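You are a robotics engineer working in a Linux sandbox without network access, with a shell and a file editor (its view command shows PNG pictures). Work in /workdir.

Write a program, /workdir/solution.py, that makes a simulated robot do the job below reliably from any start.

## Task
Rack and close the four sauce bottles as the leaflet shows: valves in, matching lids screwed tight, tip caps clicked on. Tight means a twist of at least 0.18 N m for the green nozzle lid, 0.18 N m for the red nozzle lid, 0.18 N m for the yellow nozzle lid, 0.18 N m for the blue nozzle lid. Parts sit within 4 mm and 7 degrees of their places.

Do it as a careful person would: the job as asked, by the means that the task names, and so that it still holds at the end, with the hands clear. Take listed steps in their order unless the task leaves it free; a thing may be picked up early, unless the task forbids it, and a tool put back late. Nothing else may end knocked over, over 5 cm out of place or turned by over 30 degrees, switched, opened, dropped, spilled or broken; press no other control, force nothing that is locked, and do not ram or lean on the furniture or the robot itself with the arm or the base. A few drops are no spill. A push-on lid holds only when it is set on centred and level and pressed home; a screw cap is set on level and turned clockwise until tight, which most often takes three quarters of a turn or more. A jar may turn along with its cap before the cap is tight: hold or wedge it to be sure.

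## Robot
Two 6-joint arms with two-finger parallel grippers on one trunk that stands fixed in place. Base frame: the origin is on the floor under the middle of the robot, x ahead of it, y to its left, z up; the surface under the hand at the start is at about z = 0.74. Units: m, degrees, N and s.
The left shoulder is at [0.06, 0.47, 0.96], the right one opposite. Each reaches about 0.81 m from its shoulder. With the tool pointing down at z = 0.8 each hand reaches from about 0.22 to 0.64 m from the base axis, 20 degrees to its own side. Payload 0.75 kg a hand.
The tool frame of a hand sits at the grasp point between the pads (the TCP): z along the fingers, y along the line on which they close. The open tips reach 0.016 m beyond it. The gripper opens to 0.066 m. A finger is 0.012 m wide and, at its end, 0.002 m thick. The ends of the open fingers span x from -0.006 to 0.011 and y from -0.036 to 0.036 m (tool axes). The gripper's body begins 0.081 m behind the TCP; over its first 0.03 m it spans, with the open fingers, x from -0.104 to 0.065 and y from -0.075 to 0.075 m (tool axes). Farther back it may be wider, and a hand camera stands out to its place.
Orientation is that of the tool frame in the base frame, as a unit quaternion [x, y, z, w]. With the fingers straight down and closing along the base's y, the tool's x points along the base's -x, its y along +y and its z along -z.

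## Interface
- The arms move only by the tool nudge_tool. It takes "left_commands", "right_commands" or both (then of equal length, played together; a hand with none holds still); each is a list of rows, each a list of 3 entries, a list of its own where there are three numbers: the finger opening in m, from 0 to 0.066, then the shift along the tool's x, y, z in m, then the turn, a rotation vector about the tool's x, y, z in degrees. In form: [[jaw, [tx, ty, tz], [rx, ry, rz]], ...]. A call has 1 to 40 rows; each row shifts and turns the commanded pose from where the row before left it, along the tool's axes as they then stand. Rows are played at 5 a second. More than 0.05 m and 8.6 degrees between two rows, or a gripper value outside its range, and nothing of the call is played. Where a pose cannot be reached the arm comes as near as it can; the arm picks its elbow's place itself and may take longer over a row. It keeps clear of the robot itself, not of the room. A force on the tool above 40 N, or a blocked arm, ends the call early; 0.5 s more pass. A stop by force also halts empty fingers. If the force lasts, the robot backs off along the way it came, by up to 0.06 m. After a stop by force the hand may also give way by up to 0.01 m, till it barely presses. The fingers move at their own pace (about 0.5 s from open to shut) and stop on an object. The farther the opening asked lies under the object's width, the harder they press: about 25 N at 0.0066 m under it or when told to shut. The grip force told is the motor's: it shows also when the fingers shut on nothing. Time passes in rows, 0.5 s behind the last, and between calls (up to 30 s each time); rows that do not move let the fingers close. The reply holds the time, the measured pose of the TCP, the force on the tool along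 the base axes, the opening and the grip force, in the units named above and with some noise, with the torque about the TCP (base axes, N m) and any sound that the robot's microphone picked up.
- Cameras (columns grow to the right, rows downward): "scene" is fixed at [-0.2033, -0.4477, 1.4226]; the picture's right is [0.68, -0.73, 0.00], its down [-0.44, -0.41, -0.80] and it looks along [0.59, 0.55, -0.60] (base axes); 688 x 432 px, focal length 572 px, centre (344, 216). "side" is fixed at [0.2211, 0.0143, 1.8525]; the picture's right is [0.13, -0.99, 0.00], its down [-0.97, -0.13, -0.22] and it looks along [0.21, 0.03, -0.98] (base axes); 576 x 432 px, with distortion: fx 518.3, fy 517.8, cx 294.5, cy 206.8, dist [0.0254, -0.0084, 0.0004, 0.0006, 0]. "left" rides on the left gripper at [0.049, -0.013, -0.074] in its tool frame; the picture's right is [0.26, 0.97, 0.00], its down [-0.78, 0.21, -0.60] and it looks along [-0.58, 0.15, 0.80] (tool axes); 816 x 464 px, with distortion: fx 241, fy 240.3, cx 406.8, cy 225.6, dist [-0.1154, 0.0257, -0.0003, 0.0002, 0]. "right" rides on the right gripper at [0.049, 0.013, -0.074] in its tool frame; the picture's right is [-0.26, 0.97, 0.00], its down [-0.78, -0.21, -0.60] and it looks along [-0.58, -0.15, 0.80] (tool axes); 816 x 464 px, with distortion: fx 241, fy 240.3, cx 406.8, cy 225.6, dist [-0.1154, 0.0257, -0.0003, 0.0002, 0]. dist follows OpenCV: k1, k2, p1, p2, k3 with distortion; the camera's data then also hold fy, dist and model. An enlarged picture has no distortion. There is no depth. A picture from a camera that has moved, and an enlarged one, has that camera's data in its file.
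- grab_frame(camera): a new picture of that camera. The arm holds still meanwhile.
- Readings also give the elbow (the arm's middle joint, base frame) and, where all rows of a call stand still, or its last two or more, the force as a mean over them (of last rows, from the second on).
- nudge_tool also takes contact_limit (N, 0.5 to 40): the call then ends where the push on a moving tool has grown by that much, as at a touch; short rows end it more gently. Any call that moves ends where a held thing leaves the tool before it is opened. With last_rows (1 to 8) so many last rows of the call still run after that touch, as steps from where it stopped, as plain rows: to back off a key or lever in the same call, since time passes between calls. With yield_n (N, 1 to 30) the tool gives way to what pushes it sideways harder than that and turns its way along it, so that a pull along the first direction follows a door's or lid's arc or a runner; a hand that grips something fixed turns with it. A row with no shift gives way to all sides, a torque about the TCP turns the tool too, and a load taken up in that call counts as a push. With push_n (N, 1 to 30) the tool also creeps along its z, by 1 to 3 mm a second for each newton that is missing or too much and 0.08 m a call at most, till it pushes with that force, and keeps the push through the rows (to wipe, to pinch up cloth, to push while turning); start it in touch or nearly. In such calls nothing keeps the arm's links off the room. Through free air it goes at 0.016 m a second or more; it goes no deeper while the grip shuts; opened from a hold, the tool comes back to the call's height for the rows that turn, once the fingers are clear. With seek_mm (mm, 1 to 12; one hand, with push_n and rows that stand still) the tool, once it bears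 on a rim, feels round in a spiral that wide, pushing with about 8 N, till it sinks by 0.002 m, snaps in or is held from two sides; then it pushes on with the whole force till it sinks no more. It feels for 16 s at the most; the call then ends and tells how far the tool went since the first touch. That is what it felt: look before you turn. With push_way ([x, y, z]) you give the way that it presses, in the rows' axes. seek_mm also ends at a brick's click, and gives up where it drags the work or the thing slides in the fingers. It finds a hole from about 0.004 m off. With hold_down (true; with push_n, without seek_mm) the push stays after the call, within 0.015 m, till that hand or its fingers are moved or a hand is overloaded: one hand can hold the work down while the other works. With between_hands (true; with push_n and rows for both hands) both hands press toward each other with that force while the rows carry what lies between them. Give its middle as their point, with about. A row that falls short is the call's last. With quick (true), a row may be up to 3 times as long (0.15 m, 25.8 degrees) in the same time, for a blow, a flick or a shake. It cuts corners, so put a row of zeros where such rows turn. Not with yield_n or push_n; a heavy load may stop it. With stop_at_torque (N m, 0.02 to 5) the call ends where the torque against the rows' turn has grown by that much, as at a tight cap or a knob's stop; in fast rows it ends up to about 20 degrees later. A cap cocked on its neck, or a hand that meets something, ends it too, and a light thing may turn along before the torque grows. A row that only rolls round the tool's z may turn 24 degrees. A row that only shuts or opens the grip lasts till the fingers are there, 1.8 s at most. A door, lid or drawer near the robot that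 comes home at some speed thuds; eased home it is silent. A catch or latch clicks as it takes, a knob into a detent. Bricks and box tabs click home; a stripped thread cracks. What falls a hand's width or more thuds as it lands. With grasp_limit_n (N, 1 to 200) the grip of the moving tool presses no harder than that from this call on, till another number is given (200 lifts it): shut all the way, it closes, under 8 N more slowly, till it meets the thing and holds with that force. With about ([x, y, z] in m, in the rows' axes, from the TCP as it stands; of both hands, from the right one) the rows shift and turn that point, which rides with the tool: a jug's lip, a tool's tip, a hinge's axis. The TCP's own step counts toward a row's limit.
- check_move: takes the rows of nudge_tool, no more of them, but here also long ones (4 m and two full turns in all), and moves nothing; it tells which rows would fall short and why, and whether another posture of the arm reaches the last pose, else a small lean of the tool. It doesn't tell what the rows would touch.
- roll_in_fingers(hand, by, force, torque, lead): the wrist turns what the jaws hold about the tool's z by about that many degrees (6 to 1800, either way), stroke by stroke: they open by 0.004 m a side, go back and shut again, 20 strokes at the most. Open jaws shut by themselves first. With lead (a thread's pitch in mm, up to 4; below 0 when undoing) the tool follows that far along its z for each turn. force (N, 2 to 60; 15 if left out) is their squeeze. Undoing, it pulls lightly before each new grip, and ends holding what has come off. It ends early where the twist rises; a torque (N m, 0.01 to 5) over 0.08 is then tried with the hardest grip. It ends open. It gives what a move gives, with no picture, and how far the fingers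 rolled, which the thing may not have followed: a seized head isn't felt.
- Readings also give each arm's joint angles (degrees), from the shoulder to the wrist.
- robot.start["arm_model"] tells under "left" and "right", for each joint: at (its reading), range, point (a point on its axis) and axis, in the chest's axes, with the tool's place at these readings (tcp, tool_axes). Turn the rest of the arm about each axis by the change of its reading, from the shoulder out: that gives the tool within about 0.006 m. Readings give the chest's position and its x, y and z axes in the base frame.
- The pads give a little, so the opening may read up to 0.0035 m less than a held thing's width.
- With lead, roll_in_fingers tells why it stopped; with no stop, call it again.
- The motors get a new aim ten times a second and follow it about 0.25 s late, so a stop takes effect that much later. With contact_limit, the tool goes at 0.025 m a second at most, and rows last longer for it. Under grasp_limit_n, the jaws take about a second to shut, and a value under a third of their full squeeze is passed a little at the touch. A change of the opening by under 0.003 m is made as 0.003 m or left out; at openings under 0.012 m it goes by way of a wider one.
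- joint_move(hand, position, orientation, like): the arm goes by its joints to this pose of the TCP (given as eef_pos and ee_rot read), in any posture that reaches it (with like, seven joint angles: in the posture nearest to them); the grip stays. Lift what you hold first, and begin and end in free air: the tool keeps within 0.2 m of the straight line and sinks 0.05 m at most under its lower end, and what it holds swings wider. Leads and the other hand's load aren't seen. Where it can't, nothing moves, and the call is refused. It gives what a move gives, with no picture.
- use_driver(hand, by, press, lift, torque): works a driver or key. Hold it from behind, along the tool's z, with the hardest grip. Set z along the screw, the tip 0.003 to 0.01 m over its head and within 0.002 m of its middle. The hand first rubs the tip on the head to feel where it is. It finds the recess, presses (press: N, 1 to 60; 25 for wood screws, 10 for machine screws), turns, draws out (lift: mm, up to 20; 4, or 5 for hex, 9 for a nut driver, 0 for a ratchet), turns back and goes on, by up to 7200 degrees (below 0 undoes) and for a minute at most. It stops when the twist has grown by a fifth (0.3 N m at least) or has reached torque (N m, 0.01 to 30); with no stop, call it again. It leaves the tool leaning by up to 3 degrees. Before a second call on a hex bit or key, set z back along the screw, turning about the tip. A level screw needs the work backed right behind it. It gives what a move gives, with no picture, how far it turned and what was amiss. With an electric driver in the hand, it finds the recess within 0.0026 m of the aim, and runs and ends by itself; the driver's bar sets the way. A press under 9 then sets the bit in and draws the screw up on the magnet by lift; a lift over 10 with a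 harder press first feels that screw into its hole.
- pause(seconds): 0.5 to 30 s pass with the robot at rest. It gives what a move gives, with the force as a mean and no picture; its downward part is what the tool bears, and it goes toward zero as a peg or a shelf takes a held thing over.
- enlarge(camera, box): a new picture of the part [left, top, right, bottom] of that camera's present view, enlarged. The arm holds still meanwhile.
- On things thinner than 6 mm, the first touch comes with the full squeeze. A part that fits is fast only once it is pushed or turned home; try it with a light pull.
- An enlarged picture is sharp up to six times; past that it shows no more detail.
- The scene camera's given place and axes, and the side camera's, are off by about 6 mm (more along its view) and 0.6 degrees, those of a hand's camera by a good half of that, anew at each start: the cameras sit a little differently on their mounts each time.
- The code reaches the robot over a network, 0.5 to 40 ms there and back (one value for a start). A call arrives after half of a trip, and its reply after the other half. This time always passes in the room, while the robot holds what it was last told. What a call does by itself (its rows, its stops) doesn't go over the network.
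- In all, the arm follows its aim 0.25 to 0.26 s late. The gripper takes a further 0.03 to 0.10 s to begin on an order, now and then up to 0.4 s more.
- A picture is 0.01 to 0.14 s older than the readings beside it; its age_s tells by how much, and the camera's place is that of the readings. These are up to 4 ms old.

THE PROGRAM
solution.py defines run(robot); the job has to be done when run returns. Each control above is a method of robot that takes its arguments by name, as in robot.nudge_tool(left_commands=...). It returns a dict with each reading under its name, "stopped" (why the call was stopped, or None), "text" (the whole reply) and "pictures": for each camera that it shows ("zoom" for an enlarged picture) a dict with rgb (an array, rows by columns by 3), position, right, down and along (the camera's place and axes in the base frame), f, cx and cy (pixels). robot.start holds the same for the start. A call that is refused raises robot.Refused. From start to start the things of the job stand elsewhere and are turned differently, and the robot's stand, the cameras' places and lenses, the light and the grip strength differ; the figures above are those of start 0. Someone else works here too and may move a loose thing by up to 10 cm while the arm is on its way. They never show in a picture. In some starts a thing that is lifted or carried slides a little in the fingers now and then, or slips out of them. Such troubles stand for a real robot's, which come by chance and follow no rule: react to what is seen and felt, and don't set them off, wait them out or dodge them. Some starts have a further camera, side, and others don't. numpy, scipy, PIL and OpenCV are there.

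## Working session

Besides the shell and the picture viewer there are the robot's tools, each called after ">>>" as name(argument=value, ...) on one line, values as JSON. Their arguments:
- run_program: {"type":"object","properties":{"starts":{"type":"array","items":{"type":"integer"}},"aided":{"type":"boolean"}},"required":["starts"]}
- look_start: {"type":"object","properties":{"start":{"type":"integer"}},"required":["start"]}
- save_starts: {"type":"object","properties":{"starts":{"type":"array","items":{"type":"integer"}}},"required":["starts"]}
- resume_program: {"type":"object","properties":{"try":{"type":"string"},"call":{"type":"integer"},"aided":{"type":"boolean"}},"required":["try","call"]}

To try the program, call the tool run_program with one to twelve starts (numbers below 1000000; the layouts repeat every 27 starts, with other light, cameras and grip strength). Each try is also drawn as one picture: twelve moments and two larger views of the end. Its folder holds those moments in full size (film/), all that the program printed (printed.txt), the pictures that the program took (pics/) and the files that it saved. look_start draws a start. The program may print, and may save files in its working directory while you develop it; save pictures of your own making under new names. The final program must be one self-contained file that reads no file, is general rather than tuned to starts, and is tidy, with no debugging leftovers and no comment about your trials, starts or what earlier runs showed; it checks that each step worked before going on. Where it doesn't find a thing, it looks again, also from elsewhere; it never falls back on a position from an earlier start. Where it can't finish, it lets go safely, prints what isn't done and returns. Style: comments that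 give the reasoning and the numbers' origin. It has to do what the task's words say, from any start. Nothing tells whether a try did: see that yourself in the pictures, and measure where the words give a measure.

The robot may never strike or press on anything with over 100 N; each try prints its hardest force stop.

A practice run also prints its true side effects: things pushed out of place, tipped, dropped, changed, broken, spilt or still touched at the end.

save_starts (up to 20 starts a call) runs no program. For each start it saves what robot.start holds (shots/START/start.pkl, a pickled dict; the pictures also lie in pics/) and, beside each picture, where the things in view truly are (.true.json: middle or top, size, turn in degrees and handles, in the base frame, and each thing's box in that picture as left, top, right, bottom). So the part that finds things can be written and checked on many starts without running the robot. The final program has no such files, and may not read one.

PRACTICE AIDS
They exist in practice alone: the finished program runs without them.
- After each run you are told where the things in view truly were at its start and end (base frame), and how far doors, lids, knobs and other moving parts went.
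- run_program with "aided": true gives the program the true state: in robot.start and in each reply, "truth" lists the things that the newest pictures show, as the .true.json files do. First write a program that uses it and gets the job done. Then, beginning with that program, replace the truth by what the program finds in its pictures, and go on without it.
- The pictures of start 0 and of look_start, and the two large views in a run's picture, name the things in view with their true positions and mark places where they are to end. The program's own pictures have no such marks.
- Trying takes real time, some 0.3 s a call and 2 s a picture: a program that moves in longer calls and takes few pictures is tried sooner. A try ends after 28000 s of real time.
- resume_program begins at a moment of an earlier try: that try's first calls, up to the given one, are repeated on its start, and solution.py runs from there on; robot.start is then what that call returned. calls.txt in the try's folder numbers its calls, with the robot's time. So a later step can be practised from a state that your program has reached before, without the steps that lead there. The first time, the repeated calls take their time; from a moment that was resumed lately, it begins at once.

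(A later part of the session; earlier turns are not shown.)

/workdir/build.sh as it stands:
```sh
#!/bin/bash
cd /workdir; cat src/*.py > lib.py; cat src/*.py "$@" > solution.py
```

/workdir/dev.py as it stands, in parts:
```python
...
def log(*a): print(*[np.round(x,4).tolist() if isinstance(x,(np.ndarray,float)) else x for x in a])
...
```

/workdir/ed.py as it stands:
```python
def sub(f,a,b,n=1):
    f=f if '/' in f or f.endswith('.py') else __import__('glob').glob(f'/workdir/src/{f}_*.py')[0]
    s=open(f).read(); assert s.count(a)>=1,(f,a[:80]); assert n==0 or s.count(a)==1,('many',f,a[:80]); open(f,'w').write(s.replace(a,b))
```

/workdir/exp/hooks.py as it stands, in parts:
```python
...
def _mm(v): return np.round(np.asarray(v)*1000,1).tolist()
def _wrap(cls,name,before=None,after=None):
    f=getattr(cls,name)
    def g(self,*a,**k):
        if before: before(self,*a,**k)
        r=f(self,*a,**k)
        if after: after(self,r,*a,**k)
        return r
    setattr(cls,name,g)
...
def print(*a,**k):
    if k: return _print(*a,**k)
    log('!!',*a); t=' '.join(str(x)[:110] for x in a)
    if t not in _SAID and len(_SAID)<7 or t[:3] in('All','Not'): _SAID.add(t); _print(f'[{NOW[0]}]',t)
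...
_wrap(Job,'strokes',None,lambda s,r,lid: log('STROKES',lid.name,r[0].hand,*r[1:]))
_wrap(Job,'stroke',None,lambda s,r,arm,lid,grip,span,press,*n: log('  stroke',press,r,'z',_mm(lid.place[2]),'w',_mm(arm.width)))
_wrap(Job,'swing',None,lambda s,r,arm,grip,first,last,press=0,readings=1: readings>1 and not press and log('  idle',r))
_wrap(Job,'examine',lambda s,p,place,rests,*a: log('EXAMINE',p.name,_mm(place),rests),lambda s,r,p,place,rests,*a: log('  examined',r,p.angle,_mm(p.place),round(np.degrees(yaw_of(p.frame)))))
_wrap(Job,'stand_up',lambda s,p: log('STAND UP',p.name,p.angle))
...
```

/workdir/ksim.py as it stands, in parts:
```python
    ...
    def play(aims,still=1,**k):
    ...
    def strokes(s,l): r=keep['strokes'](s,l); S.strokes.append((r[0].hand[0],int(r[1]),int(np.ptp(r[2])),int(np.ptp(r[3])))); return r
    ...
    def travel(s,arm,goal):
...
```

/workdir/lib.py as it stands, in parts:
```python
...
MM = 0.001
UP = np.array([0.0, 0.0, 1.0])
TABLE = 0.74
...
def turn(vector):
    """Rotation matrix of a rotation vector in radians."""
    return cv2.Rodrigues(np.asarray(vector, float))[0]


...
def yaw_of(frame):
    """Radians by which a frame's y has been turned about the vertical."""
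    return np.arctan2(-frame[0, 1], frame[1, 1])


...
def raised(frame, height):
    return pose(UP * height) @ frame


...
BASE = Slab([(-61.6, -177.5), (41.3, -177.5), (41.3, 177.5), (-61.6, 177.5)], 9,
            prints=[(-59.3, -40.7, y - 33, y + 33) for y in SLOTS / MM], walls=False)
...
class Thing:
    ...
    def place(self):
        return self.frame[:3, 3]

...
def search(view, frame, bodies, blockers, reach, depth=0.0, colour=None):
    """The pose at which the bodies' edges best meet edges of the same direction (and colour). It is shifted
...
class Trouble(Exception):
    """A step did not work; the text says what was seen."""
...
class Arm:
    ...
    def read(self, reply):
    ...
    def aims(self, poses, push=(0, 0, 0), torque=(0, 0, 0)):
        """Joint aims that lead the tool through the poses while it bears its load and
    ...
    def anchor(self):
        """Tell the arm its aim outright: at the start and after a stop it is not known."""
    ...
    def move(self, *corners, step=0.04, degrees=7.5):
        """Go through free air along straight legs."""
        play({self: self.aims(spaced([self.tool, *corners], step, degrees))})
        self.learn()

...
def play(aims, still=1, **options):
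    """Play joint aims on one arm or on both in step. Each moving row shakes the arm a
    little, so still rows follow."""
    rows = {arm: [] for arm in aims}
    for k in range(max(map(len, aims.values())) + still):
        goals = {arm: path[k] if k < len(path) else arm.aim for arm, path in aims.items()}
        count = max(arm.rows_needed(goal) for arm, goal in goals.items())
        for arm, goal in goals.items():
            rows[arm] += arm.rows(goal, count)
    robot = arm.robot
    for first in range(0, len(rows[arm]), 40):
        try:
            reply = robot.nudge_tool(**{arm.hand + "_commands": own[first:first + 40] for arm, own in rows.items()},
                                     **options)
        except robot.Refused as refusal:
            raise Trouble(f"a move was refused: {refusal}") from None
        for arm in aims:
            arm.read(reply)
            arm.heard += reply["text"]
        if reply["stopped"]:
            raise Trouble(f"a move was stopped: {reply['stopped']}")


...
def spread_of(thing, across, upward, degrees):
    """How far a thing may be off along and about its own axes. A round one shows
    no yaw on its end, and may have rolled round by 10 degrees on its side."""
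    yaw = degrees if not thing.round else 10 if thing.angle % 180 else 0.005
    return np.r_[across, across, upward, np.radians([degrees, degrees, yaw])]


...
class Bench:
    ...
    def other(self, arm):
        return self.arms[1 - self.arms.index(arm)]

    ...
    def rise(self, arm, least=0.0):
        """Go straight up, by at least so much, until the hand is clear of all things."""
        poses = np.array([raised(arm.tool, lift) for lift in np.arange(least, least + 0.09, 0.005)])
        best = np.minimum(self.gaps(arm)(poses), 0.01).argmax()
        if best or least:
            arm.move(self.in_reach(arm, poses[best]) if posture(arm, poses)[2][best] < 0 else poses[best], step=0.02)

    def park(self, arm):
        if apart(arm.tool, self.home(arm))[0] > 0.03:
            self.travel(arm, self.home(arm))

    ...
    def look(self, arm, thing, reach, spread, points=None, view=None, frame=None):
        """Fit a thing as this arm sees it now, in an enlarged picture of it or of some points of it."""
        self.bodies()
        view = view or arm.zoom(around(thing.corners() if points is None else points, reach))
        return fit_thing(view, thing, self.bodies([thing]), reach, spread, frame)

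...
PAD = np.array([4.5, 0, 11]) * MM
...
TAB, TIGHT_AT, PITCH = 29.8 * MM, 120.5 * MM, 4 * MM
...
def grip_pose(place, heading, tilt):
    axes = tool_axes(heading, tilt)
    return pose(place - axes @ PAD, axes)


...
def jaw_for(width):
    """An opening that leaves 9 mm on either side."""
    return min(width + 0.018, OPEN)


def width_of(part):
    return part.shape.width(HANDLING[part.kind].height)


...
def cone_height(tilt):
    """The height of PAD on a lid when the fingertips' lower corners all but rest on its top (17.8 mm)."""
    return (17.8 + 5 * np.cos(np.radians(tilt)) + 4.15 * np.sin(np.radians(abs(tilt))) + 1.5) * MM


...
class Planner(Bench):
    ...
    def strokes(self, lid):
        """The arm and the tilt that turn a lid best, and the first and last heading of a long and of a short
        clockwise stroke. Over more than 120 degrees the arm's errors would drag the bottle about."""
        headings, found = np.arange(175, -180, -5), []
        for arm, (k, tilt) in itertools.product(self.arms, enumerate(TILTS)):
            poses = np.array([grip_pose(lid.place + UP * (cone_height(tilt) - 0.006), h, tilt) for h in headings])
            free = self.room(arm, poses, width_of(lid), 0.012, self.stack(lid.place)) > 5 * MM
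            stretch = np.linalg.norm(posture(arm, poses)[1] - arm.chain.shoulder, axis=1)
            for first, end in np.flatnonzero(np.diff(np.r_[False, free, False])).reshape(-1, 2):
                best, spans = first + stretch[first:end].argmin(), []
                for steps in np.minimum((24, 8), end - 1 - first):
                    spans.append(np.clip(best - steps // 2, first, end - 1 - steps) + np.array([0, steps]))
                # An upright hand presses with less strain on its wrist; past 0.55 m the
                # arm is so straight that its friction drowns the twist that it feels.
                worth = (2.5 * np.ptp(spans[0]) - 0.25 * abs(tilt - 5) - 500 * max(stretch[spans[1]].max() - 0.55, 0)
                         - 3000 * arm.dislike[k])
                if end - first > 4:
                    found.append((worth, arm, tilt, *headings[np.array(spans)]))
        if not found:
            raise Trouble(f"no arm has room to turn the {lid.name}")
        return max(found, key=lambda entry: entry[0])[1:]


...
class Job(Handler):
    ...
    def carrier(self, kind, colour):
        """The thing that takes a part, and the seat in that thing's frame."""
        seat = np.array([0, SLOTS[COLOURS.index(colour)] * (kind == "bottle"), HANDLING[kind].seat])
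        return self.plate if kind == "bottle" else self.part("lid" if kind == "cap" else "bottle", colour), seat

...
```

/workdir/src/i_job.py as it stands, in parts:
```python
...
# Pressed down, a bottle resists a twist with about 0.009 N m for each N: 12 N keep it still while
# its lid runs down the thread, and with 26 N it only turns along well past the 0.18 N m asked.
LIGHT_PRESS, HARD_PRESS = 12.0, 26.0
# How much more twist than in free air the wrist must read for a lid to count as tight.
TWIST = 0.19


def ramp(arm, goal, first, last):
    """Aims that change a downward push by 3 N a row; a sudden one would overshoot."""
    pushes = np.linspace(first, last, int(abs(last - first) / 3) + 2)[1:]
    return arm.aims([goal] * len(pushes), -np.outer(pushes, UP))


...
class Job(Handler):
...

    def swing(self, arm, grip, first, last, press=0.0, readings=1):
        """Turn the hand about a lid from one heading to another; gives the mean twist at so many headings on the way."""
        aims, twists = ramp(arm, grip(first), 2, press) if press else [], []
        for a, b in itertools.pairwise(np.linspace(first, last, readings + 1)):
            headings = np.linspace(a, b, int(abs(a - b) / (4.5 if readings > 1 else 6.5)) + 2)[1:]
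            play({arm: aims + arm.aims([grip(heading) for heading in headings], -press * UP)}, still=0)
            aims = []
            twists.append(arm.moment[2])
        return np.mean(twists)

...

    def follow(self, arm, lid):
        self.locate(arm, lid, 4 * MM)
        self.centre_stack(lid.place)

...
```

```bash
cd /workdir && cat src/a_geom.py | sed -n 1,97p; grep -n "def cone_height" -A8 src/*.py; grep -n "moment\|\.force\|squeeze" src/*.py; cat ksim.py | head -120
```

```text
import collections
import contextlib
import copy
import functools
import itertools

import cv2
import numpy as np
from scipy.sparse import csr_matrix
from scipy.sparse.csgraph import dijkstra
from scipy.spatial import ConvexHull, KDTree
from scipy.spatial.distance import cdist
from scipy.spatial.transform import Rotation

MM = 0.001
UP = np.array([0.0, 0.0, 1.0])
TABLE = 0.74


# ---------------------------------------------------------------- rigid poses

def turn(vector):
    """Rotation matrix of a rotation vector in radians."""
    return cv2.Rodrigues(np.asarray(vector, float))[0]


def turn_vector(matrix):
    return Rotation.from_matrix(matrix).as_rotvec()


def pose(place=(0, 0, 0), axes=None):
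    out = np.eye(4)
    out[:3, 3] = place
    if axes is not None:
        out[:3, :3] = axes
    return out


def level(x, y, z=TABLE, yaw=0.0):
    """Pose of an upright thing; yaw in radians."""
    return pose((x, y, z), turn((0, 0, yaw)))


def yaw_of(frame):
    """Radians by which a frame's y has been turned about the vertical."""
    return np.arctan2(-frame[0, 1], frame[1, 1])


def levelled(frame):
    return level(*frame[:3, 3], yaw_of(frame))


def raised(frame, height):
    return pose(UP * height) @ frame


def inv(frame):
    return pose(-frame[:3, :3].T @ frame[:3, 3], frame[:3, :3].T)


def carry(frame, points):
    return np.asarray(points, float) @ frame[:3, :3].T + frame[:3, 3]


def twist(delta):
    """Pose of a shift (first three numbers) and a rotation vector (last three)."""
    return pose(delta[:3], turn(delta[3:]))


def untwist(frame):
    return np.r_[frame[:3, 3], turn_vector(frame[:3, :3])]


def around(points, reach):
    """The points, each moved by reach in all six directions."""
    return np.vstack([points + shift for shift in reach * np.r_[np.eye(3), -np.eye(3)]])


def unit(vector):
    return vector / (np.linalg.norm(vector, axis=-1, keepdims=True) + 1e-12)


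def lean(frame):
    """Degrees between a frame's z and the vertical."""
    return np.degrees(np.arccos(np.clip(frame[2, 2], -1, 1)))


def tool_axes(heading, tilt):
    """Tool axes with level jaws, tilted from straight down toward the heading (degrees)."""
    a, t = np.radians([heading, tilt])
    z = np.array([np.sin(t) * np.cos(a), np.sin(t) * np.sin(a), -np.cos(t)])
    y = np.array([-np.sin(a), np.cos(a), 0.0])
    return np.column_stack([np.cross(y, z), y, z])


def tilt_of(tool):
    return np.degrees(np.arctan2(-tool[2, 0], -tool[2, 2]))
src/h_work.py:62:def cone_height(tilt):
src/h_work.py-63-    """The height of PAD on a lid when the fingertips' lower corners all but rest on its top (17.8 mm)."""
src/h_work.py-64-    return (17.8 + 5 * np.cos(np.radians(tilt)) + 4.15 * np.sin(np.radians(abs(tilt))) + 1.5) * MM
src/h_work.py-65-
src/h_work.py-66-
src/h_work.py-67-class Grips:
src/h_work.py-68-    """Of poses for every tilt and heading, the one for each tilt that suits an arm best."""
src/h_work.py-69-
src/h_work.py-70-    def __init__(self, arm, poses, room, width):
src/c_vision.py:234:        moments = cv2.moments(cv2.convexHull(contour))
src/c_vision.py:235:        if moments["m00"] >= least:
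src/c_vision.py:236:            found.append((moments["m10"] / moments["m00"], moments["m01"] / moments["m00"], moments["m00"]))
src/d_arm.py:129:        self.squeeze = reply[self.hand + "_gripper_force"]
src/d_arm.py:130:        self.force = np.array(reply.get(self.hand + "_mean force", reply[self.hand + "_contact_force"]))
src/d_arm.py:131:        self.moment = np.array(reply[self.hand + "_moment"])
src/i_job.py:506:            twists.append(arm.moment[2])
# kinematic dry run of the job logic with perfect tracking and vision
from dev import *
import sys,time,lib,types,traceback
def world(s,seed=0,shuffle=False):
    rng=np.random.default_rng(1000*seed+s)
    start=pickle.load(open(f'shots/{s%27}/start.pkl','rb'))
    job=Job(types.SimpleNamespace(start=start)); x,y,a=RACKS[s%27]
    job.rack=Thing('rack',level(x,y,yaw=np.radians(a)))
    job.leaflet=Thing('leaflet',job.rack.frame@pickle.load(open('leaflets.pkl','rb'))[s%27])
    job.furniture=FURNITURE+[(b,pose(job.rack.place*[1,1,0])) for b,_ in NEIGHBOURS]
    job.things=[job.rack]; T=true_things(s)
    for p in job.parts:
        m=[t for t in T if (t.kind,t.colour)==(p.kind,p.colour)]
        if m: T.remove(m[0]); p.frame=m[0].frame; job.things.append(p)
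    if abs(yaw_of(job.plate.frame))>1.6: job.plate.frame=job.plate.frame@level(0,0,0,np.pi)
    # leaflet must not stand on parts
    for _ in range(30):
        P=np.vstack([p.corners() for p in job.things]); 
        if LEAFLET.distance(carry(inv(job.leaflet.frame),P)).min()>0.012: break
        job.leaflet.frame=pose((0.005,0,0))@job.leaflet.frame
    job.things.append(job.leaflet)
    places=[p.place.copy() for p in job.things if p.round]
    if shuffle: job.things=[t for t in job.things if not t.round]
    for p in job.lost():
        while True:
            s2=rng.integers(27); c=[t for t in true_things(s2) if t.kind==p.kind]
            q=c[rng.integers(len(c))].place+np.r_[x-RACKS[s2][0],y-RACKS[s2][1],0]+np.r_[rng.normal(0,0.008,2),0]
            if q[0]>0.22 and job.distances(np.array([q+UP*0.005]),[])[0]>p.shape.radius+0.018: break
        p.frame=level(*q); job.things.append(p)
    for a in job.arms: a.error=rng.normal(0,0.6,18)*ARM_SPREAD; a.aim=a.joints=a.joints_for(job.home(a),a.joints_for(between(a.tool,job.home(a),0.5),a.joints))
    job.rng=rng
    return job
def dry(job,verbose=False,drop=0.0):
    S=types.SimpleNamespace(calls=0,rows=0,pics=0,moves=[],strokes=[],bad=[],lid=None,turned=collections.Counter(),true={},drops=[],right=[],armed=False,width=0,fresh=False)
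    rng=job.rng
    def play(aims,still=1,**k):
        S.calls+=1; n=0
        for i in range(max(map(len,aims.values()))):
            c=max(a.rows_needed(p[i]) if i<len(p) else 1 for a,p in aims.items()); n+=c
            for a,p in aims.items():
                if i<len(p): a.aim=p[i]
        S.rows+=n+still+2.5
        for a,p in aims.items():
            if p: a.joints=a.goal
            if a.jaw: a.width=a.jaw
            elif not a.held and not (S.width==0): a.width=S.width
            a.heard+='snap'; a.moment=np.array([0,0,0.35 if S.lid and S.turned[S.lid]>560 and not a.jaw else 0.08])
    lib.play=play; Arm.anchor=lambda s:None
    def look(self,arm,thing,reach,spread,points=None,view=None,frame=None):
        S.pics+=view is None; self.bodies(); f=thing.frame if frame is None else frame
        if thing.kind=='lid' and thing.on and thing.kind=='lid': f=f.copy(); f[2,3]=thing.on.place[2]+max(0.1205,0.127-S.turned[thing]/90*MM)
        if thing is arm.held and thing.round and S.fresh: S.fresh=False; f=arm.tool@pose(PAD)@twist(rng.normal(0,1,6)*[1.2e-3,0,1.2e-3,0.005,0.02,0])@pose(-PAD)@arm.in_hand
        if thing is not arm.held and f[2,3]<TABLE: f=raised(f,TABLE-f[2,3])
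        return Fit(f.copy(),0.8,200,1)
    Bench.look=look
    def glance(self,arm): S.pics+=1; return 1
    Bench.glance=glance; Bench.survey=lambda s:None
    keep={n:getattr(Job,n) for n in ('fetch','strokes','stroke','grasp','take_plate','seek','examine','travel','unload','screw')}
    def fetch(s,p,m):
        S.moves.append((p.name,m.arm.hand[0],int(round(tilt_of(m.take))),int(round(tilt_of(m.put))),int(p.angle),round(float(m.room)*1000,1))); verbose and print(S.moves[-1],(p.place*1000).round(),(m.put[:3,3]*1000).round()); r=keep['fetch'](s,p,m); S.armed=rng.random()<drop and not S.moves[-1][4]; return r
    def strokes(s,l): r=keep['strokes'](s,l); S.strokes.append((r[0].hand[0],int(r[1]),int(np.ptp(r[2])),int(np.ptp(r[3])))); return r
    def stroke(s,arm,lid,grip,span,*a): S.lid=lid; S.width=width_of(lid); r=keep['stroke'](s,arm,lid,grip,span,*a); S.turned[lid]+=np.ptp(span); return r
    def grasp(s,p,m): S.width=m.width; S.fresh=True; return keep['grasp'](s,p,m)
    def take_plate(s):
        keep['take_plate'](s)
        for a in s.arms: a.width=TAB
    def travel(s,arm,goal):
        if S.armed and arm.held:
            S.armed=False; p=arm.held; c=between(arm.tool,goal,rng.uniform(0.2,0.6))[:3,3]
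            for k in range(500):
                t=p.at(level(*(c[:2]+rng.normal(0,0.04+k*2e-4,2)),yaw=rng.uniform(0,6.3)),rng.choice(HANDLING[p.kind].rests))
                if t.place[0]>s.rack.place[0]-0.26 and t.place[1]>s.rack.place[1]-0.36 and s.distances(carry(t.placed()[0][1],p.shape.skin),[p]).min()>0.001: break
            S.true[p]=t; S.drops.append((p.name,int(t.angle))); verbose and print('DROP',S.drops[-1],t.place.round(3),round(np.degrees(yaw_of(t.frame)))); arm.width=0; S.width=0
            raise Trouble('slip')
        keep['travel'](s,arm,goal)
    def unload(s,arm):
        p=arm.held
        if holds(arm):
            b=arm.tool@arm.in_hand; how=HANDLING[p.kind]; a=lean(b); mid=carry(b,UP*p.shape.height/2)
            S.true[p]=p.at(level(*mid[:2],yaw=np.arctan2(b[1,2],b[0,2])),0 if a<how.rights+3 else min(how.rests,key=lambda r:abs(r-a)))
        keep['unload'](s,arm)
    def examine(s,p,place,rests):
        n=0
        for m in itertools.islice(s.viewpoints(p,place),4):
            s.park(s.other(m.arm)); m.arm.jaw=OPEN
            with contextlib.suppress(NoWay): s.travel(m.arm,m.take); n+=1
            if n==2: break
        if n<2: S.bad.append(f'{n} viewpoints')
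        p.lay(S.true[p].frame,S.true[p].angle); s.things.append(p); return True
    def seek(s,kind):
        for p in s.lost(): examine(s,p,S.true[p].place,[])
    for n in keep:
        if n in locals(): setattr(Job,n,locals()[n])
    lib.print=lambda *a:(str(a[0])!='slip' and S.bad.append(str(a[0])),verbose and print(*a))
    try: job.work()
    except Exception: S.bad.append(traceback.format_exc()[-900:])
    for n,f in keep.items(): setattr(Job,n,f)
    return S
if __name__=='__main__':
  import os
  seed=int(os.environ.get('SEED',0)); drop=float(os.environ.get('DROP',0)); sh=bool(os.environ.get('SHUF'))
  for s in map(int,sys.argv[1:]):
    job=world(s,seed,sh); t0=time.time(); S=dry(job,len(sys.argv)==2,drop)
    done=sum(job.is_done(k,c) for k in KINDS[1:] for c in COLOURS)
    print(s,(job.rack.place[:2]).round(2),'OK' if done==16 else f'FAIL {done}','cpu',round(time.time()-t0),'calls',S.calls,'s',int(S.rows/5),'moves',len(S.moves),'low',[(m[0],m[5]) for m in S.moves if m[5]<4],'tilt',[m[3] for m in S.moves if 'bottle' in m[0]][-6:],' '.join(f'{a}{b}/{c}/{d}' for a,b,c,d in S.strokes),S.drops or '',[b[-300:] for b in dict.fromkeys(S.bad)][:3] or '',flush=True)
```

```bash
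cd /workdir && export OMP_NUM_THREADS=1 && cp -r src /tmp/src_036 && python3 - <<'E'
from ed import sub
import re
s=open('src/i_job.py').read()
a=s.index('    def swing(self'); b=s.index('    def follow(self')
new='''    def swing(self, arm, lid, tilt, heading, lift=0.0, press=0.0, **options):
        """Turn the hand about a lid to that heading, by 5 degrees a row."""
        way = (heading - np.degrees(yaw_of(arm.tool)) + 180) % 360 - 180
        headings = np.linspace(heading - way, heading, int(abs(way) / 5) + 2)[1:]
        return play({arm: arm.aims([cone_grip(lid, h, tilt, lift) for h in headings], -press * UP)}, still=0, **options)

    def stroke(self, arm, lid, tilt, span, press, **options):
        """Take the lid by its cone with the fingertips on its top, press, turn, and
        let go; tells whether the lid's resistance ended the turn."""
        self.swing(arm, lid, tilt, span[0], 5 * MM)
        self.follow(arm, lid)
        grip = cone_grip(lid, span[0], tilt)
        play({arm: arm.aims([raised(grip, 2 * MM), grip], -2 * UP)})
        arm.grip(0.0, still=2)
        if abs(arm.width - width_of(lid)) > 5 * MM:
            raise Trouble(f"the fingers shut to {arm.width} m on the {lid.name}'s cone")
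        # The push comes in a call of its own, so that the twist is counted from there on.
        play({arm: ramp(arm, grip, 2, press)}, still=0)
        resisted = self.swing(arm, lid, tilt, span[1], press=press, **options)
        if not resisted:
            play({arm: ramp(arm, arm.tool, press, 1)}, still=0)
        arm.jaw = jaw_for(width_of(lid))
        play({arm: arm.aims([arm.tool])})
        return resisted

    def screw(self, lid):
        """Run a lid down its thread in long light strokes, and turn it in short hard ones until it resists."""
        arm, tilt, long, short = self.strokes(lid)
        tight = TABLE + BASE.height + TIGHT_AT
        self.park(self.other(arm))
        arm.jaw = jaw_for(width_of(lid))
        self.travel(arm, cone_grip(lid, short.mean(), tilt, 0.04))
        self.follow(arm, lid)
        arm.move(cone_grip(lid, short.mean(), tilt, 5 * MM), step=0.015)
        # From where it is set on, a lid takes about 560 degrees.
        for _ in range(int(np.ceil(min(560, (lid.place[2] - tight) / PITCH * 360) / np.ptp(long)))):
            self.stroke(arm, lid, tilt, long, LIGHT_PRESS)
        # The told torque holds the joints' friction; the stop on torque does not, so that is the check.
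        if not any(self.stroke(arm, lid, tilt, short, HARD_PRESS, stop_at_torque=TWIST) for _ in range(10)):
            raise Trouble(f"the {lid.name} does not get tight")
        # Two whole strokes, in which the bottle turns along, leave it as tight as the push allows.
        for _ in range(2):
            self.stroke(arm, lid, tilt, short, HARD_PRESS)
        self.rise(arm, 0.02)
        self.follow(arm, lid)
        if lid.place[2] > tight + 3 * MM:
            raise Trouble(f"the {lid.name} sticks {lid.place[2] - tight:.4f} m above its seat")
        lid.fast = True

'''
open('src/i_job.py','w').write(s[:a]+new+s[b:])
sub('i','''# its lid runs down the thread, and with 26 N it only turns along well past the 0.18 N m asked.
LIGHT_PRESS, HARD_PRESS = 12.0, 26.0
# How much more twist than in free air the wrist must read for a lid to count as tight.
TWIST = 0.19
''','''# its lid runs down the thread, and with 26 N it only turns along at about 0.25 N m. More would
# come too near the 40 N at which the robot stops, since friction adds up to 12 N to its reading.
LIGHT_PRESS, HARD_PRESS = 12.0, 26.0
# The twist in N m that the task asks of each lid.
TWIST = 0.18
''')
sub('h','''def cone_height(tilt):
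    """The height of PAD on a lid when the fingertips' lower corners all but rest on its top (17.8 mm)."""
    return (17.8 + 5 * np.cos(np.radians(tilt)) + 4.15 * np.sin(np.radians(abs(tilt))) + 1.5) * MM
''','''def cone_grip(lid, heading, tilt, lift=0.0):
    """The grip on a lid's cone at which the fingertips' lower corners all but rest on its top (17.8 mm)."""
    height = (17.8 + 5 * np.cos(np.radians(tilt)) + 4.15 * np.sin(np.radians(abs(tilt))) + 1.5) * MM
    return grip_pose(lid.place + UP * (height + lift), heading, tilt)
''')
sub('h','poses = np.array([grip_pose(lid.place + UP * (cone_height(tilt) - 0.006), h, tilt) for h in headings])','poses = np.array([cone_grip(lid, heading, tilt, -6 * MM) for heading in headings])')
sub('d','''        self.squeeze = reply[self.hand + "_gripper_force"]
        self.force = np.array(reply.get(self.hand + "_mean force", reply[self.hand + "_contact_force"]))
        self.moment = np.array(reply[self.hand + "_moment"])
''','')
sub('d','''    little, so still rows follow."""''','''    little, so still rows follow. Tells whether a stop on torque ended it."""''')
sub('d','''        if reply["stopped"]:
            raise Trouble(f"a move was stopped: {reply['stopped']}")
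''','''        if "torque grew" in (reply["stopped"] or ""):
            for arm in aims:
                arm.anchor()
            return True
        if reply["stopped"]:
            raise Trouble(f"a move was stopped: {reply['stopped']}")
    return False
''')
sub('exp/hooks.py',"""_wrap(Job,'stroke',None,lambda s,r,arm,lid,grip,span,press,*n: log('  stroke',press,r,'z',_mm(lid.place[2]),'w',_mm(arm.width)))
_wrap(Job,'swing',None,lambda s,r,arm,grip,first,last,press=0,readings=1: readings>1 and not press and log('  idle',r))
""","""_wrap(Job,'swing',None,lambda s,r,arm,lid,tilt,h,lift=0,press=0,**k: press and log('  stroke',press,'gauge' if k else 'full',r,'M',arm.moment[2],'F',round(np.linalg.norm(arm.force)),'z',_mm(lid.place[2])))
def _read_after(s,r,reply): s.squeeze=reply[s.hand+'_gripper_force']; s.force=np.array(reply[s.hand+'_contact_force']); s.moment=np.array(reply[s.hand+'_moment'])
_wrap(Arm,'read',None,_read_after)
""")
sub('ksim.py',"""a.heard+='snap'; a.moment=np.array([0,0,0.35 if S.lid and S.turned[S.lid]>560 and not a.jaw else 0.08])
""","""a.heard+='snap'
        return 'stop_at_torque' in k and S.turned[S.lid]>560
""")
sub('ksim.py',"def stroke(s,arm,lid,grip,span,*a): S.lid=lid; S.width=width_of(lid); r=keep['stroke'](s,arm,lid,grip,span,*a);","def stroke(s,arm,lid,grip,span,*a,**k): S.lid=lid; S.width=width_of(lid); r=keep['stroke'](s,arm,lid,grip,span,*a,**k);")
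E
cat > tw.py <<'E'
import re,sys,glob
for f in sorted(sum((glob.glob(f'runs/{a}*/dev.txt') for a in sys.argv[1:]),[])):
    out=None
    for l in open(f):
        if 'STROKES' in l:
            if out: print(out)
            w=l.split(); out=f'{f[5:-8]} {w[2][:3]} {w[4][0]}{w[5]} '
        m=re.search(r'stroke (\S+) (\S+) (\S+) M (\S+) F (\S+)',l)
        if m: out+=f'{round(float(m[4])*100)} ' if float(m[1])<15 else 'STOP ' if m[3]=='True' else f'{m[2][0]}{round(float(m[4])*100)}/{m[5]} '
    if out: print(out)
E
./build.sh; grep -n cone_height src/*.py; python3 ksim.py 3 10 20
```

```text
3 [ 0.46 -0.05] OK cpu 20 calls 508 s 1011 moves 20 low [] tilt [0, 5, 25, 40, 20, 10] r25/120/40 r10/120/40 l15/120/40 r5/120/40  
10 [ 0.55 -0.12] OK cpu 21 calls 538 s 1128 moves 22 low [] tilt [25, 30, 15, 40, 5, 15] r40/120/40 r20/120/40 l45/75/40 r10/120/40  
20 [ 0.61 -0.01] OK cpu 20 calls 667 s 1431 moves 25 low [('green cap', 2.5), ('yellow lid', 1.0)] tilt [40, 10, 40, 30, 5, 30] l45/70/40 l40/100/40 r40/95/40 r50/30/30  
```

```bash
cd /workdir && cat src/g_bench.py
```

```text
# ------------------------------------------------------------------ the bench

KINDS = ("plate", "bottle", "valve", "lid", "cap")
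# Where each arm looks from: x and y from the rack's middle (y toward its own side), height,
# heading (toward its own side) and tilt. The poses differ in every joint, so that the
# pictures tell the joints' errors apart, and together they cover that half of the table.
LOOKOUTS = [(-0.13, 0.10, 0.99, -20, 12), (-0.17, 0.02, 0.96, -15, 35), (-0.16, 0.15, 0.95, -50, 45),
            (-0.06, 0.18, 0.97, -65, 22), (-0.10, 0.03, 0.96, 15, 20), (-0.24, 0.05, 1.02, -25, 0),
            (-0.22, 0.30, 1.04, 0, 10), (0.0, 0.27, 1.04, -5, 18), (-0.03, 0.40, 1.06, -75, 15)]
# More of them, steeply from above, for a part that the others do not show.
OVERHEADS = [(x, y, 1.0, heading, 10) for x, y, heading in (
    (-0.2, 0.0, -60), (-0.2, 0.15, 0), (-0.2, 0.33, -90), (-0.08, 0.3, 40), (0.05, 0.25, -20),
    (0.14, 0.33, -60), (-0.02, 0.12, -40), (-0.12, 0.2, -110))]
# The least share of its edges that far views must show of a part; a cap is only a few pixels wide.
PLAIN = {"bottle": 0.4, "valve": 0.35, "lid": 0.45, "cap": 0.2}
# A near picture shows about half of the edges of a part that is there, under a third of one that is not.
SEEN = 0.38
# The best of many guesses at how a part lies meets more edges by chance: up to 0.4 of them.
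MATCH = 0.45
# After the calibration an arm still sees the table up to this much too high or too low.
LEEWAY = 4 * MM


class Bench:
    """The arms, what is known of the things on the table, and the looking that it comes from."""

    def __init__(self, robot):
        self.arms = [Arm(robot, hand) for hand in HANDS]
        self.plate = Thing("plate", pose())
        self.parts = [self.plate] + [Thing(kind, pose(), "orange" if kind == "valve" else colour)
                                     for kind in KINDS[1:] for colour in COLOURS]
        # The things whose places are known; the places of those that a glance
        # has wrongly taken for gone; and how often each lost one has been sought.
        self.things, self.trusted, self.sought = [], {}, collections.Counter()
        self.furniture = FURNITURE
        self.sightings = []
        self.rack = self.leaflet = None

    def lost(self):
        return [part for part in self.parts if part not in self.things]

    def loose(self):
        held = [arm.held for arm in self.arms]
        return [part for part in self.parts if part in self.things and part.on is None and part not in held]

    def lose(self, *parts):
        self.things = [thing for thing in self.things if thing not in parts]
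        for part in parts:
            part.on = None
            part.lay(part.frame)

    def bodies(self, but=()):
        for arm in self.arms:
            if arm.held:
                arm.held.frame = arm.tool @ arm.in_hand
        return bodies_of(self.things, but)

    # Getting about.

    def other(self, arm):
        return self.arms[1 - self.arms.index(arm)]

    def in_reach(self, arm, goal):
        """The goal, drawn toward the shoulder as far as is needed."""
        inward = unit((arm.chain.shoulder - goal[:3, 3]) * [1, 1, 0])
        poses = np.array([pose(inward * pull) @ goal for pull in np.arange(0, 0.25, 0.01)])
        return poses[(posture(arm, poses)[2] > 0.015).argmax()]

    def home(self, arm):
        """High on the arm's own side, out of the other's way."""
        return pose((0.36, 0.42 * arm.side, 1.09), tool_axes(-10 * arm.side, 10))

    def gaps(self, arm):
        """A function that tells the arm's clearance at poses."""
        obstacles = self.bodies([arm.held]) + self.furniture
        held = (arm.held, arm.in_hand) if arm.held else None
        return lambda poses: clearance(arm, poses, arm.jaw or arm.width, obstacles, held, self.other(arm))

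    def travel(self, arm, goal):
        corners = route(arm.tool, goal, self.gaps(arm), self.rack.place[:2] + EDGES if arm.held else None)
        if corners is None:
            raise NoWay(f"the {arm.hand} arm finds no free way to {goal[:3, 3].round(3)}")
        arm.move(*corners, step=0.025 if arm.held else 0.04)
        if apart(arm.tool, goal)[0] > 0.015:
            raise Trouble(f"the {arm.hand} arm did not get to {goal[:3, 3].round(3)}")

    def rise(self, arm, least=0.0):
        """Go straight up, by at least so much, until the hand is clear of all things."""
        poses = np.array([raised(arm.tool, lift) for lift in np.arange(least, least + 0.09, 0.005)])
        best = np.minimum(self.gaps(arm)(poses), 0.01).argmax()
        if best or least:
            arm.move(self.in_reach(arm, poses[best]) if posture(arm, poses)[2][best] < 0 else poses[best], step=0.02)

    def park(self, arm):
        if apart(arm.tool, self.home(arm))[0] > 0.03:
            self.travel(arm, self.home(arm))

    # Looking from afar.

    def sight(self, view, thing, reach, frame=None):
        """Note where a view shows a thing that may be off by reach; tells whether it does."""
        self.sightings = [s for s in self.sightings if s[:2] != (view, thing)]
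        spread = spread_of(thing, max(reach, 3 * MM), max(reach, 3 * MM), max(reach / 0.003, 1))
        fit = fit_thing(view, thing, self.bodies([thing]), reach, spread, frame)
        if fit.share > 0.5 and fit.count > 15:
            fit.frame = inv(view.eye) @ fit.frame
            self.sightings.append((view, thing, fit))
            return True
        return False

    def sight_rack(self, view):
        return any(self.sight(view, self.rack, 0.012, frame) for frame in racks_by_labels(view)[:1])

    def sight_all(self, views, things, reach):
        """Sight the things in the views that are near enough to them, and fit everything anew."""
        for thing, view in itertools.product(things, views):
            if np.linalg.norm(thing.place - view.eye[:3, 3]) < 0.55:
                self.sight(view, thing, reach)
        adjust(self.arms, self.sightings)
        for view in views:
            view.arm.place_view(view)

    def find_rack(self):
        for arm, x, y in itertools.product(self.arms, (0.34, 0.27, 0.41), (0.12, 0.2)):
            arm.move(self.in_reach(arm, pose((x, y * arm.side, 1.05), tool_axes(-15 * arm.side, 15))))
            view = arm.view()
            view.balance(BARE)
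            for frame in racks_by_labels(view)[:1]:
                self.rack = Thing("rack", level(*frame[:2, 3]))
                if self.sight_rack(view):
                    self.things.append(self.rack)
                    return
            arm.move(self.home(arm))
        raise Trouble("the rack's base is not to be seen")

    def look_around(self, arm, lookouts):
        """Yield the arm's views from those lookouts that it can get to."""
        self.park(self.other(arm))
        arm.jaw = OPEN
        for x, y, z, heading, tilt in lookouts:
            place = (max(self.rack.place[0] + x, 0.27), self.rack.place[1] + y * arm.side, z)
            goals = np.array([self.in_reach(arm, pose(place + UP * lift, tool_axes(heading * arm.side, tilt)))
                              for lift in (0, 0.03, 0.06)])
            free = self.gaps(arm)(goals) > 0.03
            if free.any():
                with contextlib.suppress(NoWay):
                    # Before the leaflet is found, the straight legs between the lookouts are the safe ones.
                    self.travel(arm, goals[free.argmax()]) if self.leaflet else arm.move(goals[free.argmax()])
                    yield arm.view()

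    def chart(self, views):
        return Chart(views, self.rack.place[:2] + (0.01, 0.03), (0.31, 0.45))

    def detect(self, chart, kind):
        """Place the lost parts of a kind where the chart's views show them; gives those found."""
        wanted = [part for part in self.lost() if part.kind == kind]
        if not wanted:
            return []
        if kind == "plate":
            score, self.plate.frame = find_plate(chart, self.bodies())
            # The row of holes scores about 0.65.
            self.things += wanted * (score > 0.4)
        elif kind == "bottle":
            rims = chart.rings(BOTTLE.height, 19.5 * MM, self.leaflet.placed())
            # Rim and outline together score over 1.1 for a bottle and under 0.9 for anything else.
            found = [part for vote, share, part in self.candidates(chart, rims, wanted[0], 8) if vote + share > 0.98]
            found = found[:len(wanted)]
            misses = [sauce_misses(chart.views, bottle, self.bodies() + bodies_of(found, [bottle])) for bottle in found]
            for part, bottle in zip(min(itertools.permutations(wanted, len(found)), key=lambda order: sum(
                    miss[COLOURS.index(part.colour)] for miss, part in zip(misses, order))), found):
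                part.frame = bottle.frame
                self.things.append(part)
        else:
            for colour, votes in chart.discs({part.colour for part in wanted}, wanted[0].shape.radius, self.bodies()).items():
                own = [part for part in wanted if part.colour == colour]
                found = [part for vote, _, part in self.candidates(chart, votes, own[0], len(own) + 4) if vote > 0.35]
                for part, seen in zip(own, found):
                    part.frame = seen.frame
                    self.things.append(part)
        return [part for part in wanted if part in self.things]

    def candidates(self, chart, votes, like, count):
        """Vote, share of edges seen, and a stand-in, for the peaks where such a part may stand; best first."""
        found = []
        for vote, place in chart.peaks(votes, count, like.shape.radius + 0.02):
            part = like.at(level(*place))
            taken = [np.linalg.norm((thing.place - place)[:2]) < thing.shape.radius for thing in self.things if thing.round]
            if vote > 0.2 and not any(taken):
                found.append((vote, evidence(chart.views, part, self.bodies()), part))
        return sorted((entry for entry in found if entry[1] > PLAIN[like.kind]), key=lambda entry: -entry[0] * (entry[1] + 0.2))

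    def survey(self):
        """Find the rack, calibrate the arms on it, and then on each further thing that is found."""
        for arm in self.arms:
            arm.anchor()
        play({arm: arm.aims(spaced([arm.tool, self.in_reach(arm, raised(arm.tool, max(0, 1.05 - arm.tool[2, 3]))),
                                    self.home(arm)])) for arm in self.arms})
        self.find_rack()
        views = []
        for arm in self.arms:
            own = []
            for view in self.look_around(arm, LOOKOUTS):
                own.append(view)
                view.balance(BARE)
                if self.sight_rack(view):
                    adjust(self.arms, self.sightings)
            arm.move(self.home(arm))
            arm.picture.gains = np.median([view.gains for view in own], axis=0)
            fit_mount(arm, own)
            adjust(self.arms, self.sightings)
            views += own
        self.take_stock(views)

    def take_stock(self, views):
        """Find all things in the views, the large ones first, since they hide the small ones."""
        self.sight_all(views, [self.rack], 0.008)
        chart = self.chart(views)
        self.sight_all(views, [self.rack] + self.detect(chart, "plate"), 0.005)
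        self.leaflet = Thing("leaflet", find_leaflet(views, self.rack))
        self.things.append(self.leaflet)
        self.sight_all(views, self.detect(chart, "bottle"), 0.004)
        for kind in ("lid", "valve", "cap"):
            self.sight_all(views, self.detect(chart, kind), 0)
        self.furniture = FURNITURE + [(block, pose(self.rack.place * [1, 1, 0])) for block, _ in NEIGHBOURS]

    # Looking from near by.

    def look(self, arm, thing, reach, spread, points=None, view=None, frame=None):
        """Fit a thing as this arm sees it now, in an enlarged picture of it or of some points of it."""
        self.bodies()
        view = view or arm.zoom(around(thing.corners() if points is None else points, reach))
        return fit_thing(view, thing, self.bodies([thing]), reach, spread, frame)

    def locate(self, arm, part, reach, view=None):
        """Correct the place of a part that rests on something; one that is not seen there is lost."""
        hidden = True
        # From right above, only the top of a cap has sharp edges.
        for reach, view, seen in ((reach, view, SEEN), (0.012, None, 0.3 if part.kind == "cap" else SEEN)):
            fit = self.look(arm, part, reach, spread_of(part, reach, 3 * MM, 1 if part.on else 0.4), view=view)
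            hidden &= fit.hidden
            if part.place[2] < TABLE + 1.5 * LEEWAY and not part.on:
                fit.bear(TABLE, LEEWAY)
            if fit.share > seen:
                part.frame = levelled(fit.frame)
                return
        # Where something stands before the camera, the picture tells nothing either way.
        if not hidden:
            self.lose(part)
            raise Trouble(f"the {part.name} is not seen where it was")

    def gone(self, view, part):
        """Whether a view that has a clear sight of a loose part's place shows it empty."""
        shape, blockers = part.shape, self.bodies([part])
        points = carry(part.frame, shape.skin * [0.4, 0.4, 0.6] if part.round else shape.skin)
        clear = in_sight(view, points, view.blockers + blockers, 4 * MM) & view.inside(view.project(points), 20)
        other, sight = self.other(view.arm), part.place - view.eye[:3, 3]
        middles, radii = arm_balls(other, other.tool[None], other.jaw)
        if part.angle or clear.mean() < 0.7 or np.linalg.norm(sight) > 0.36 or any(
                np.linalg.norm(np.cross(middles[0] - view.eye[:3, 3], unit(sight)), axis=1) < radii + 0.03):
            return False
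        if part.kind in ("bottle", "plate"):
            return fit_thing(view, part, blockers, 5 * MM, spread_of(part, 5 * MM, 3 * MM, 1)).share < 0.3
        return view.sample(view.mask(part.colour), view.project(points[clear])).mean() < 0.2

    def glance(self, arm):
        """A wide picture, in which the loose parts nearby must still be where they were."""
        view = arm.view()
        gone = [part for part in self.loose()
                if np.linalg.norm(part.place - self.trusted.get(part, 0)) > 0.01 and self.gone(view, part)]
        if gone:
            self.lose(*gone)
            raise Trouble("no longer where it was: " + ", ".join(part.name for part in gone))
        return view
```

```bash
cd /workdir && python3 - <<'E'
from ed import sub
sub('i','''        for reach in (4 * MM, 8 * MM):
            fit = self.look(arm, carrier, reach, spread_of(carrier, reach, 3 * MM, 0.6), near)
''','''        hidden = True
        for reach in (4 * MM, 8 * MM):
            fit = self.look(arm, carrier, reach, spread_of(carrier, reach, 3 * MM, 0.6), near)
            hidden &= fit.hidden
''')
sub('i','if carrier.round and not fit.hidden:','if carrier.round and not hidden:')
E
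./build.sh exp/devwrap.py exp/hooks.py
```

```text
(no output)
```

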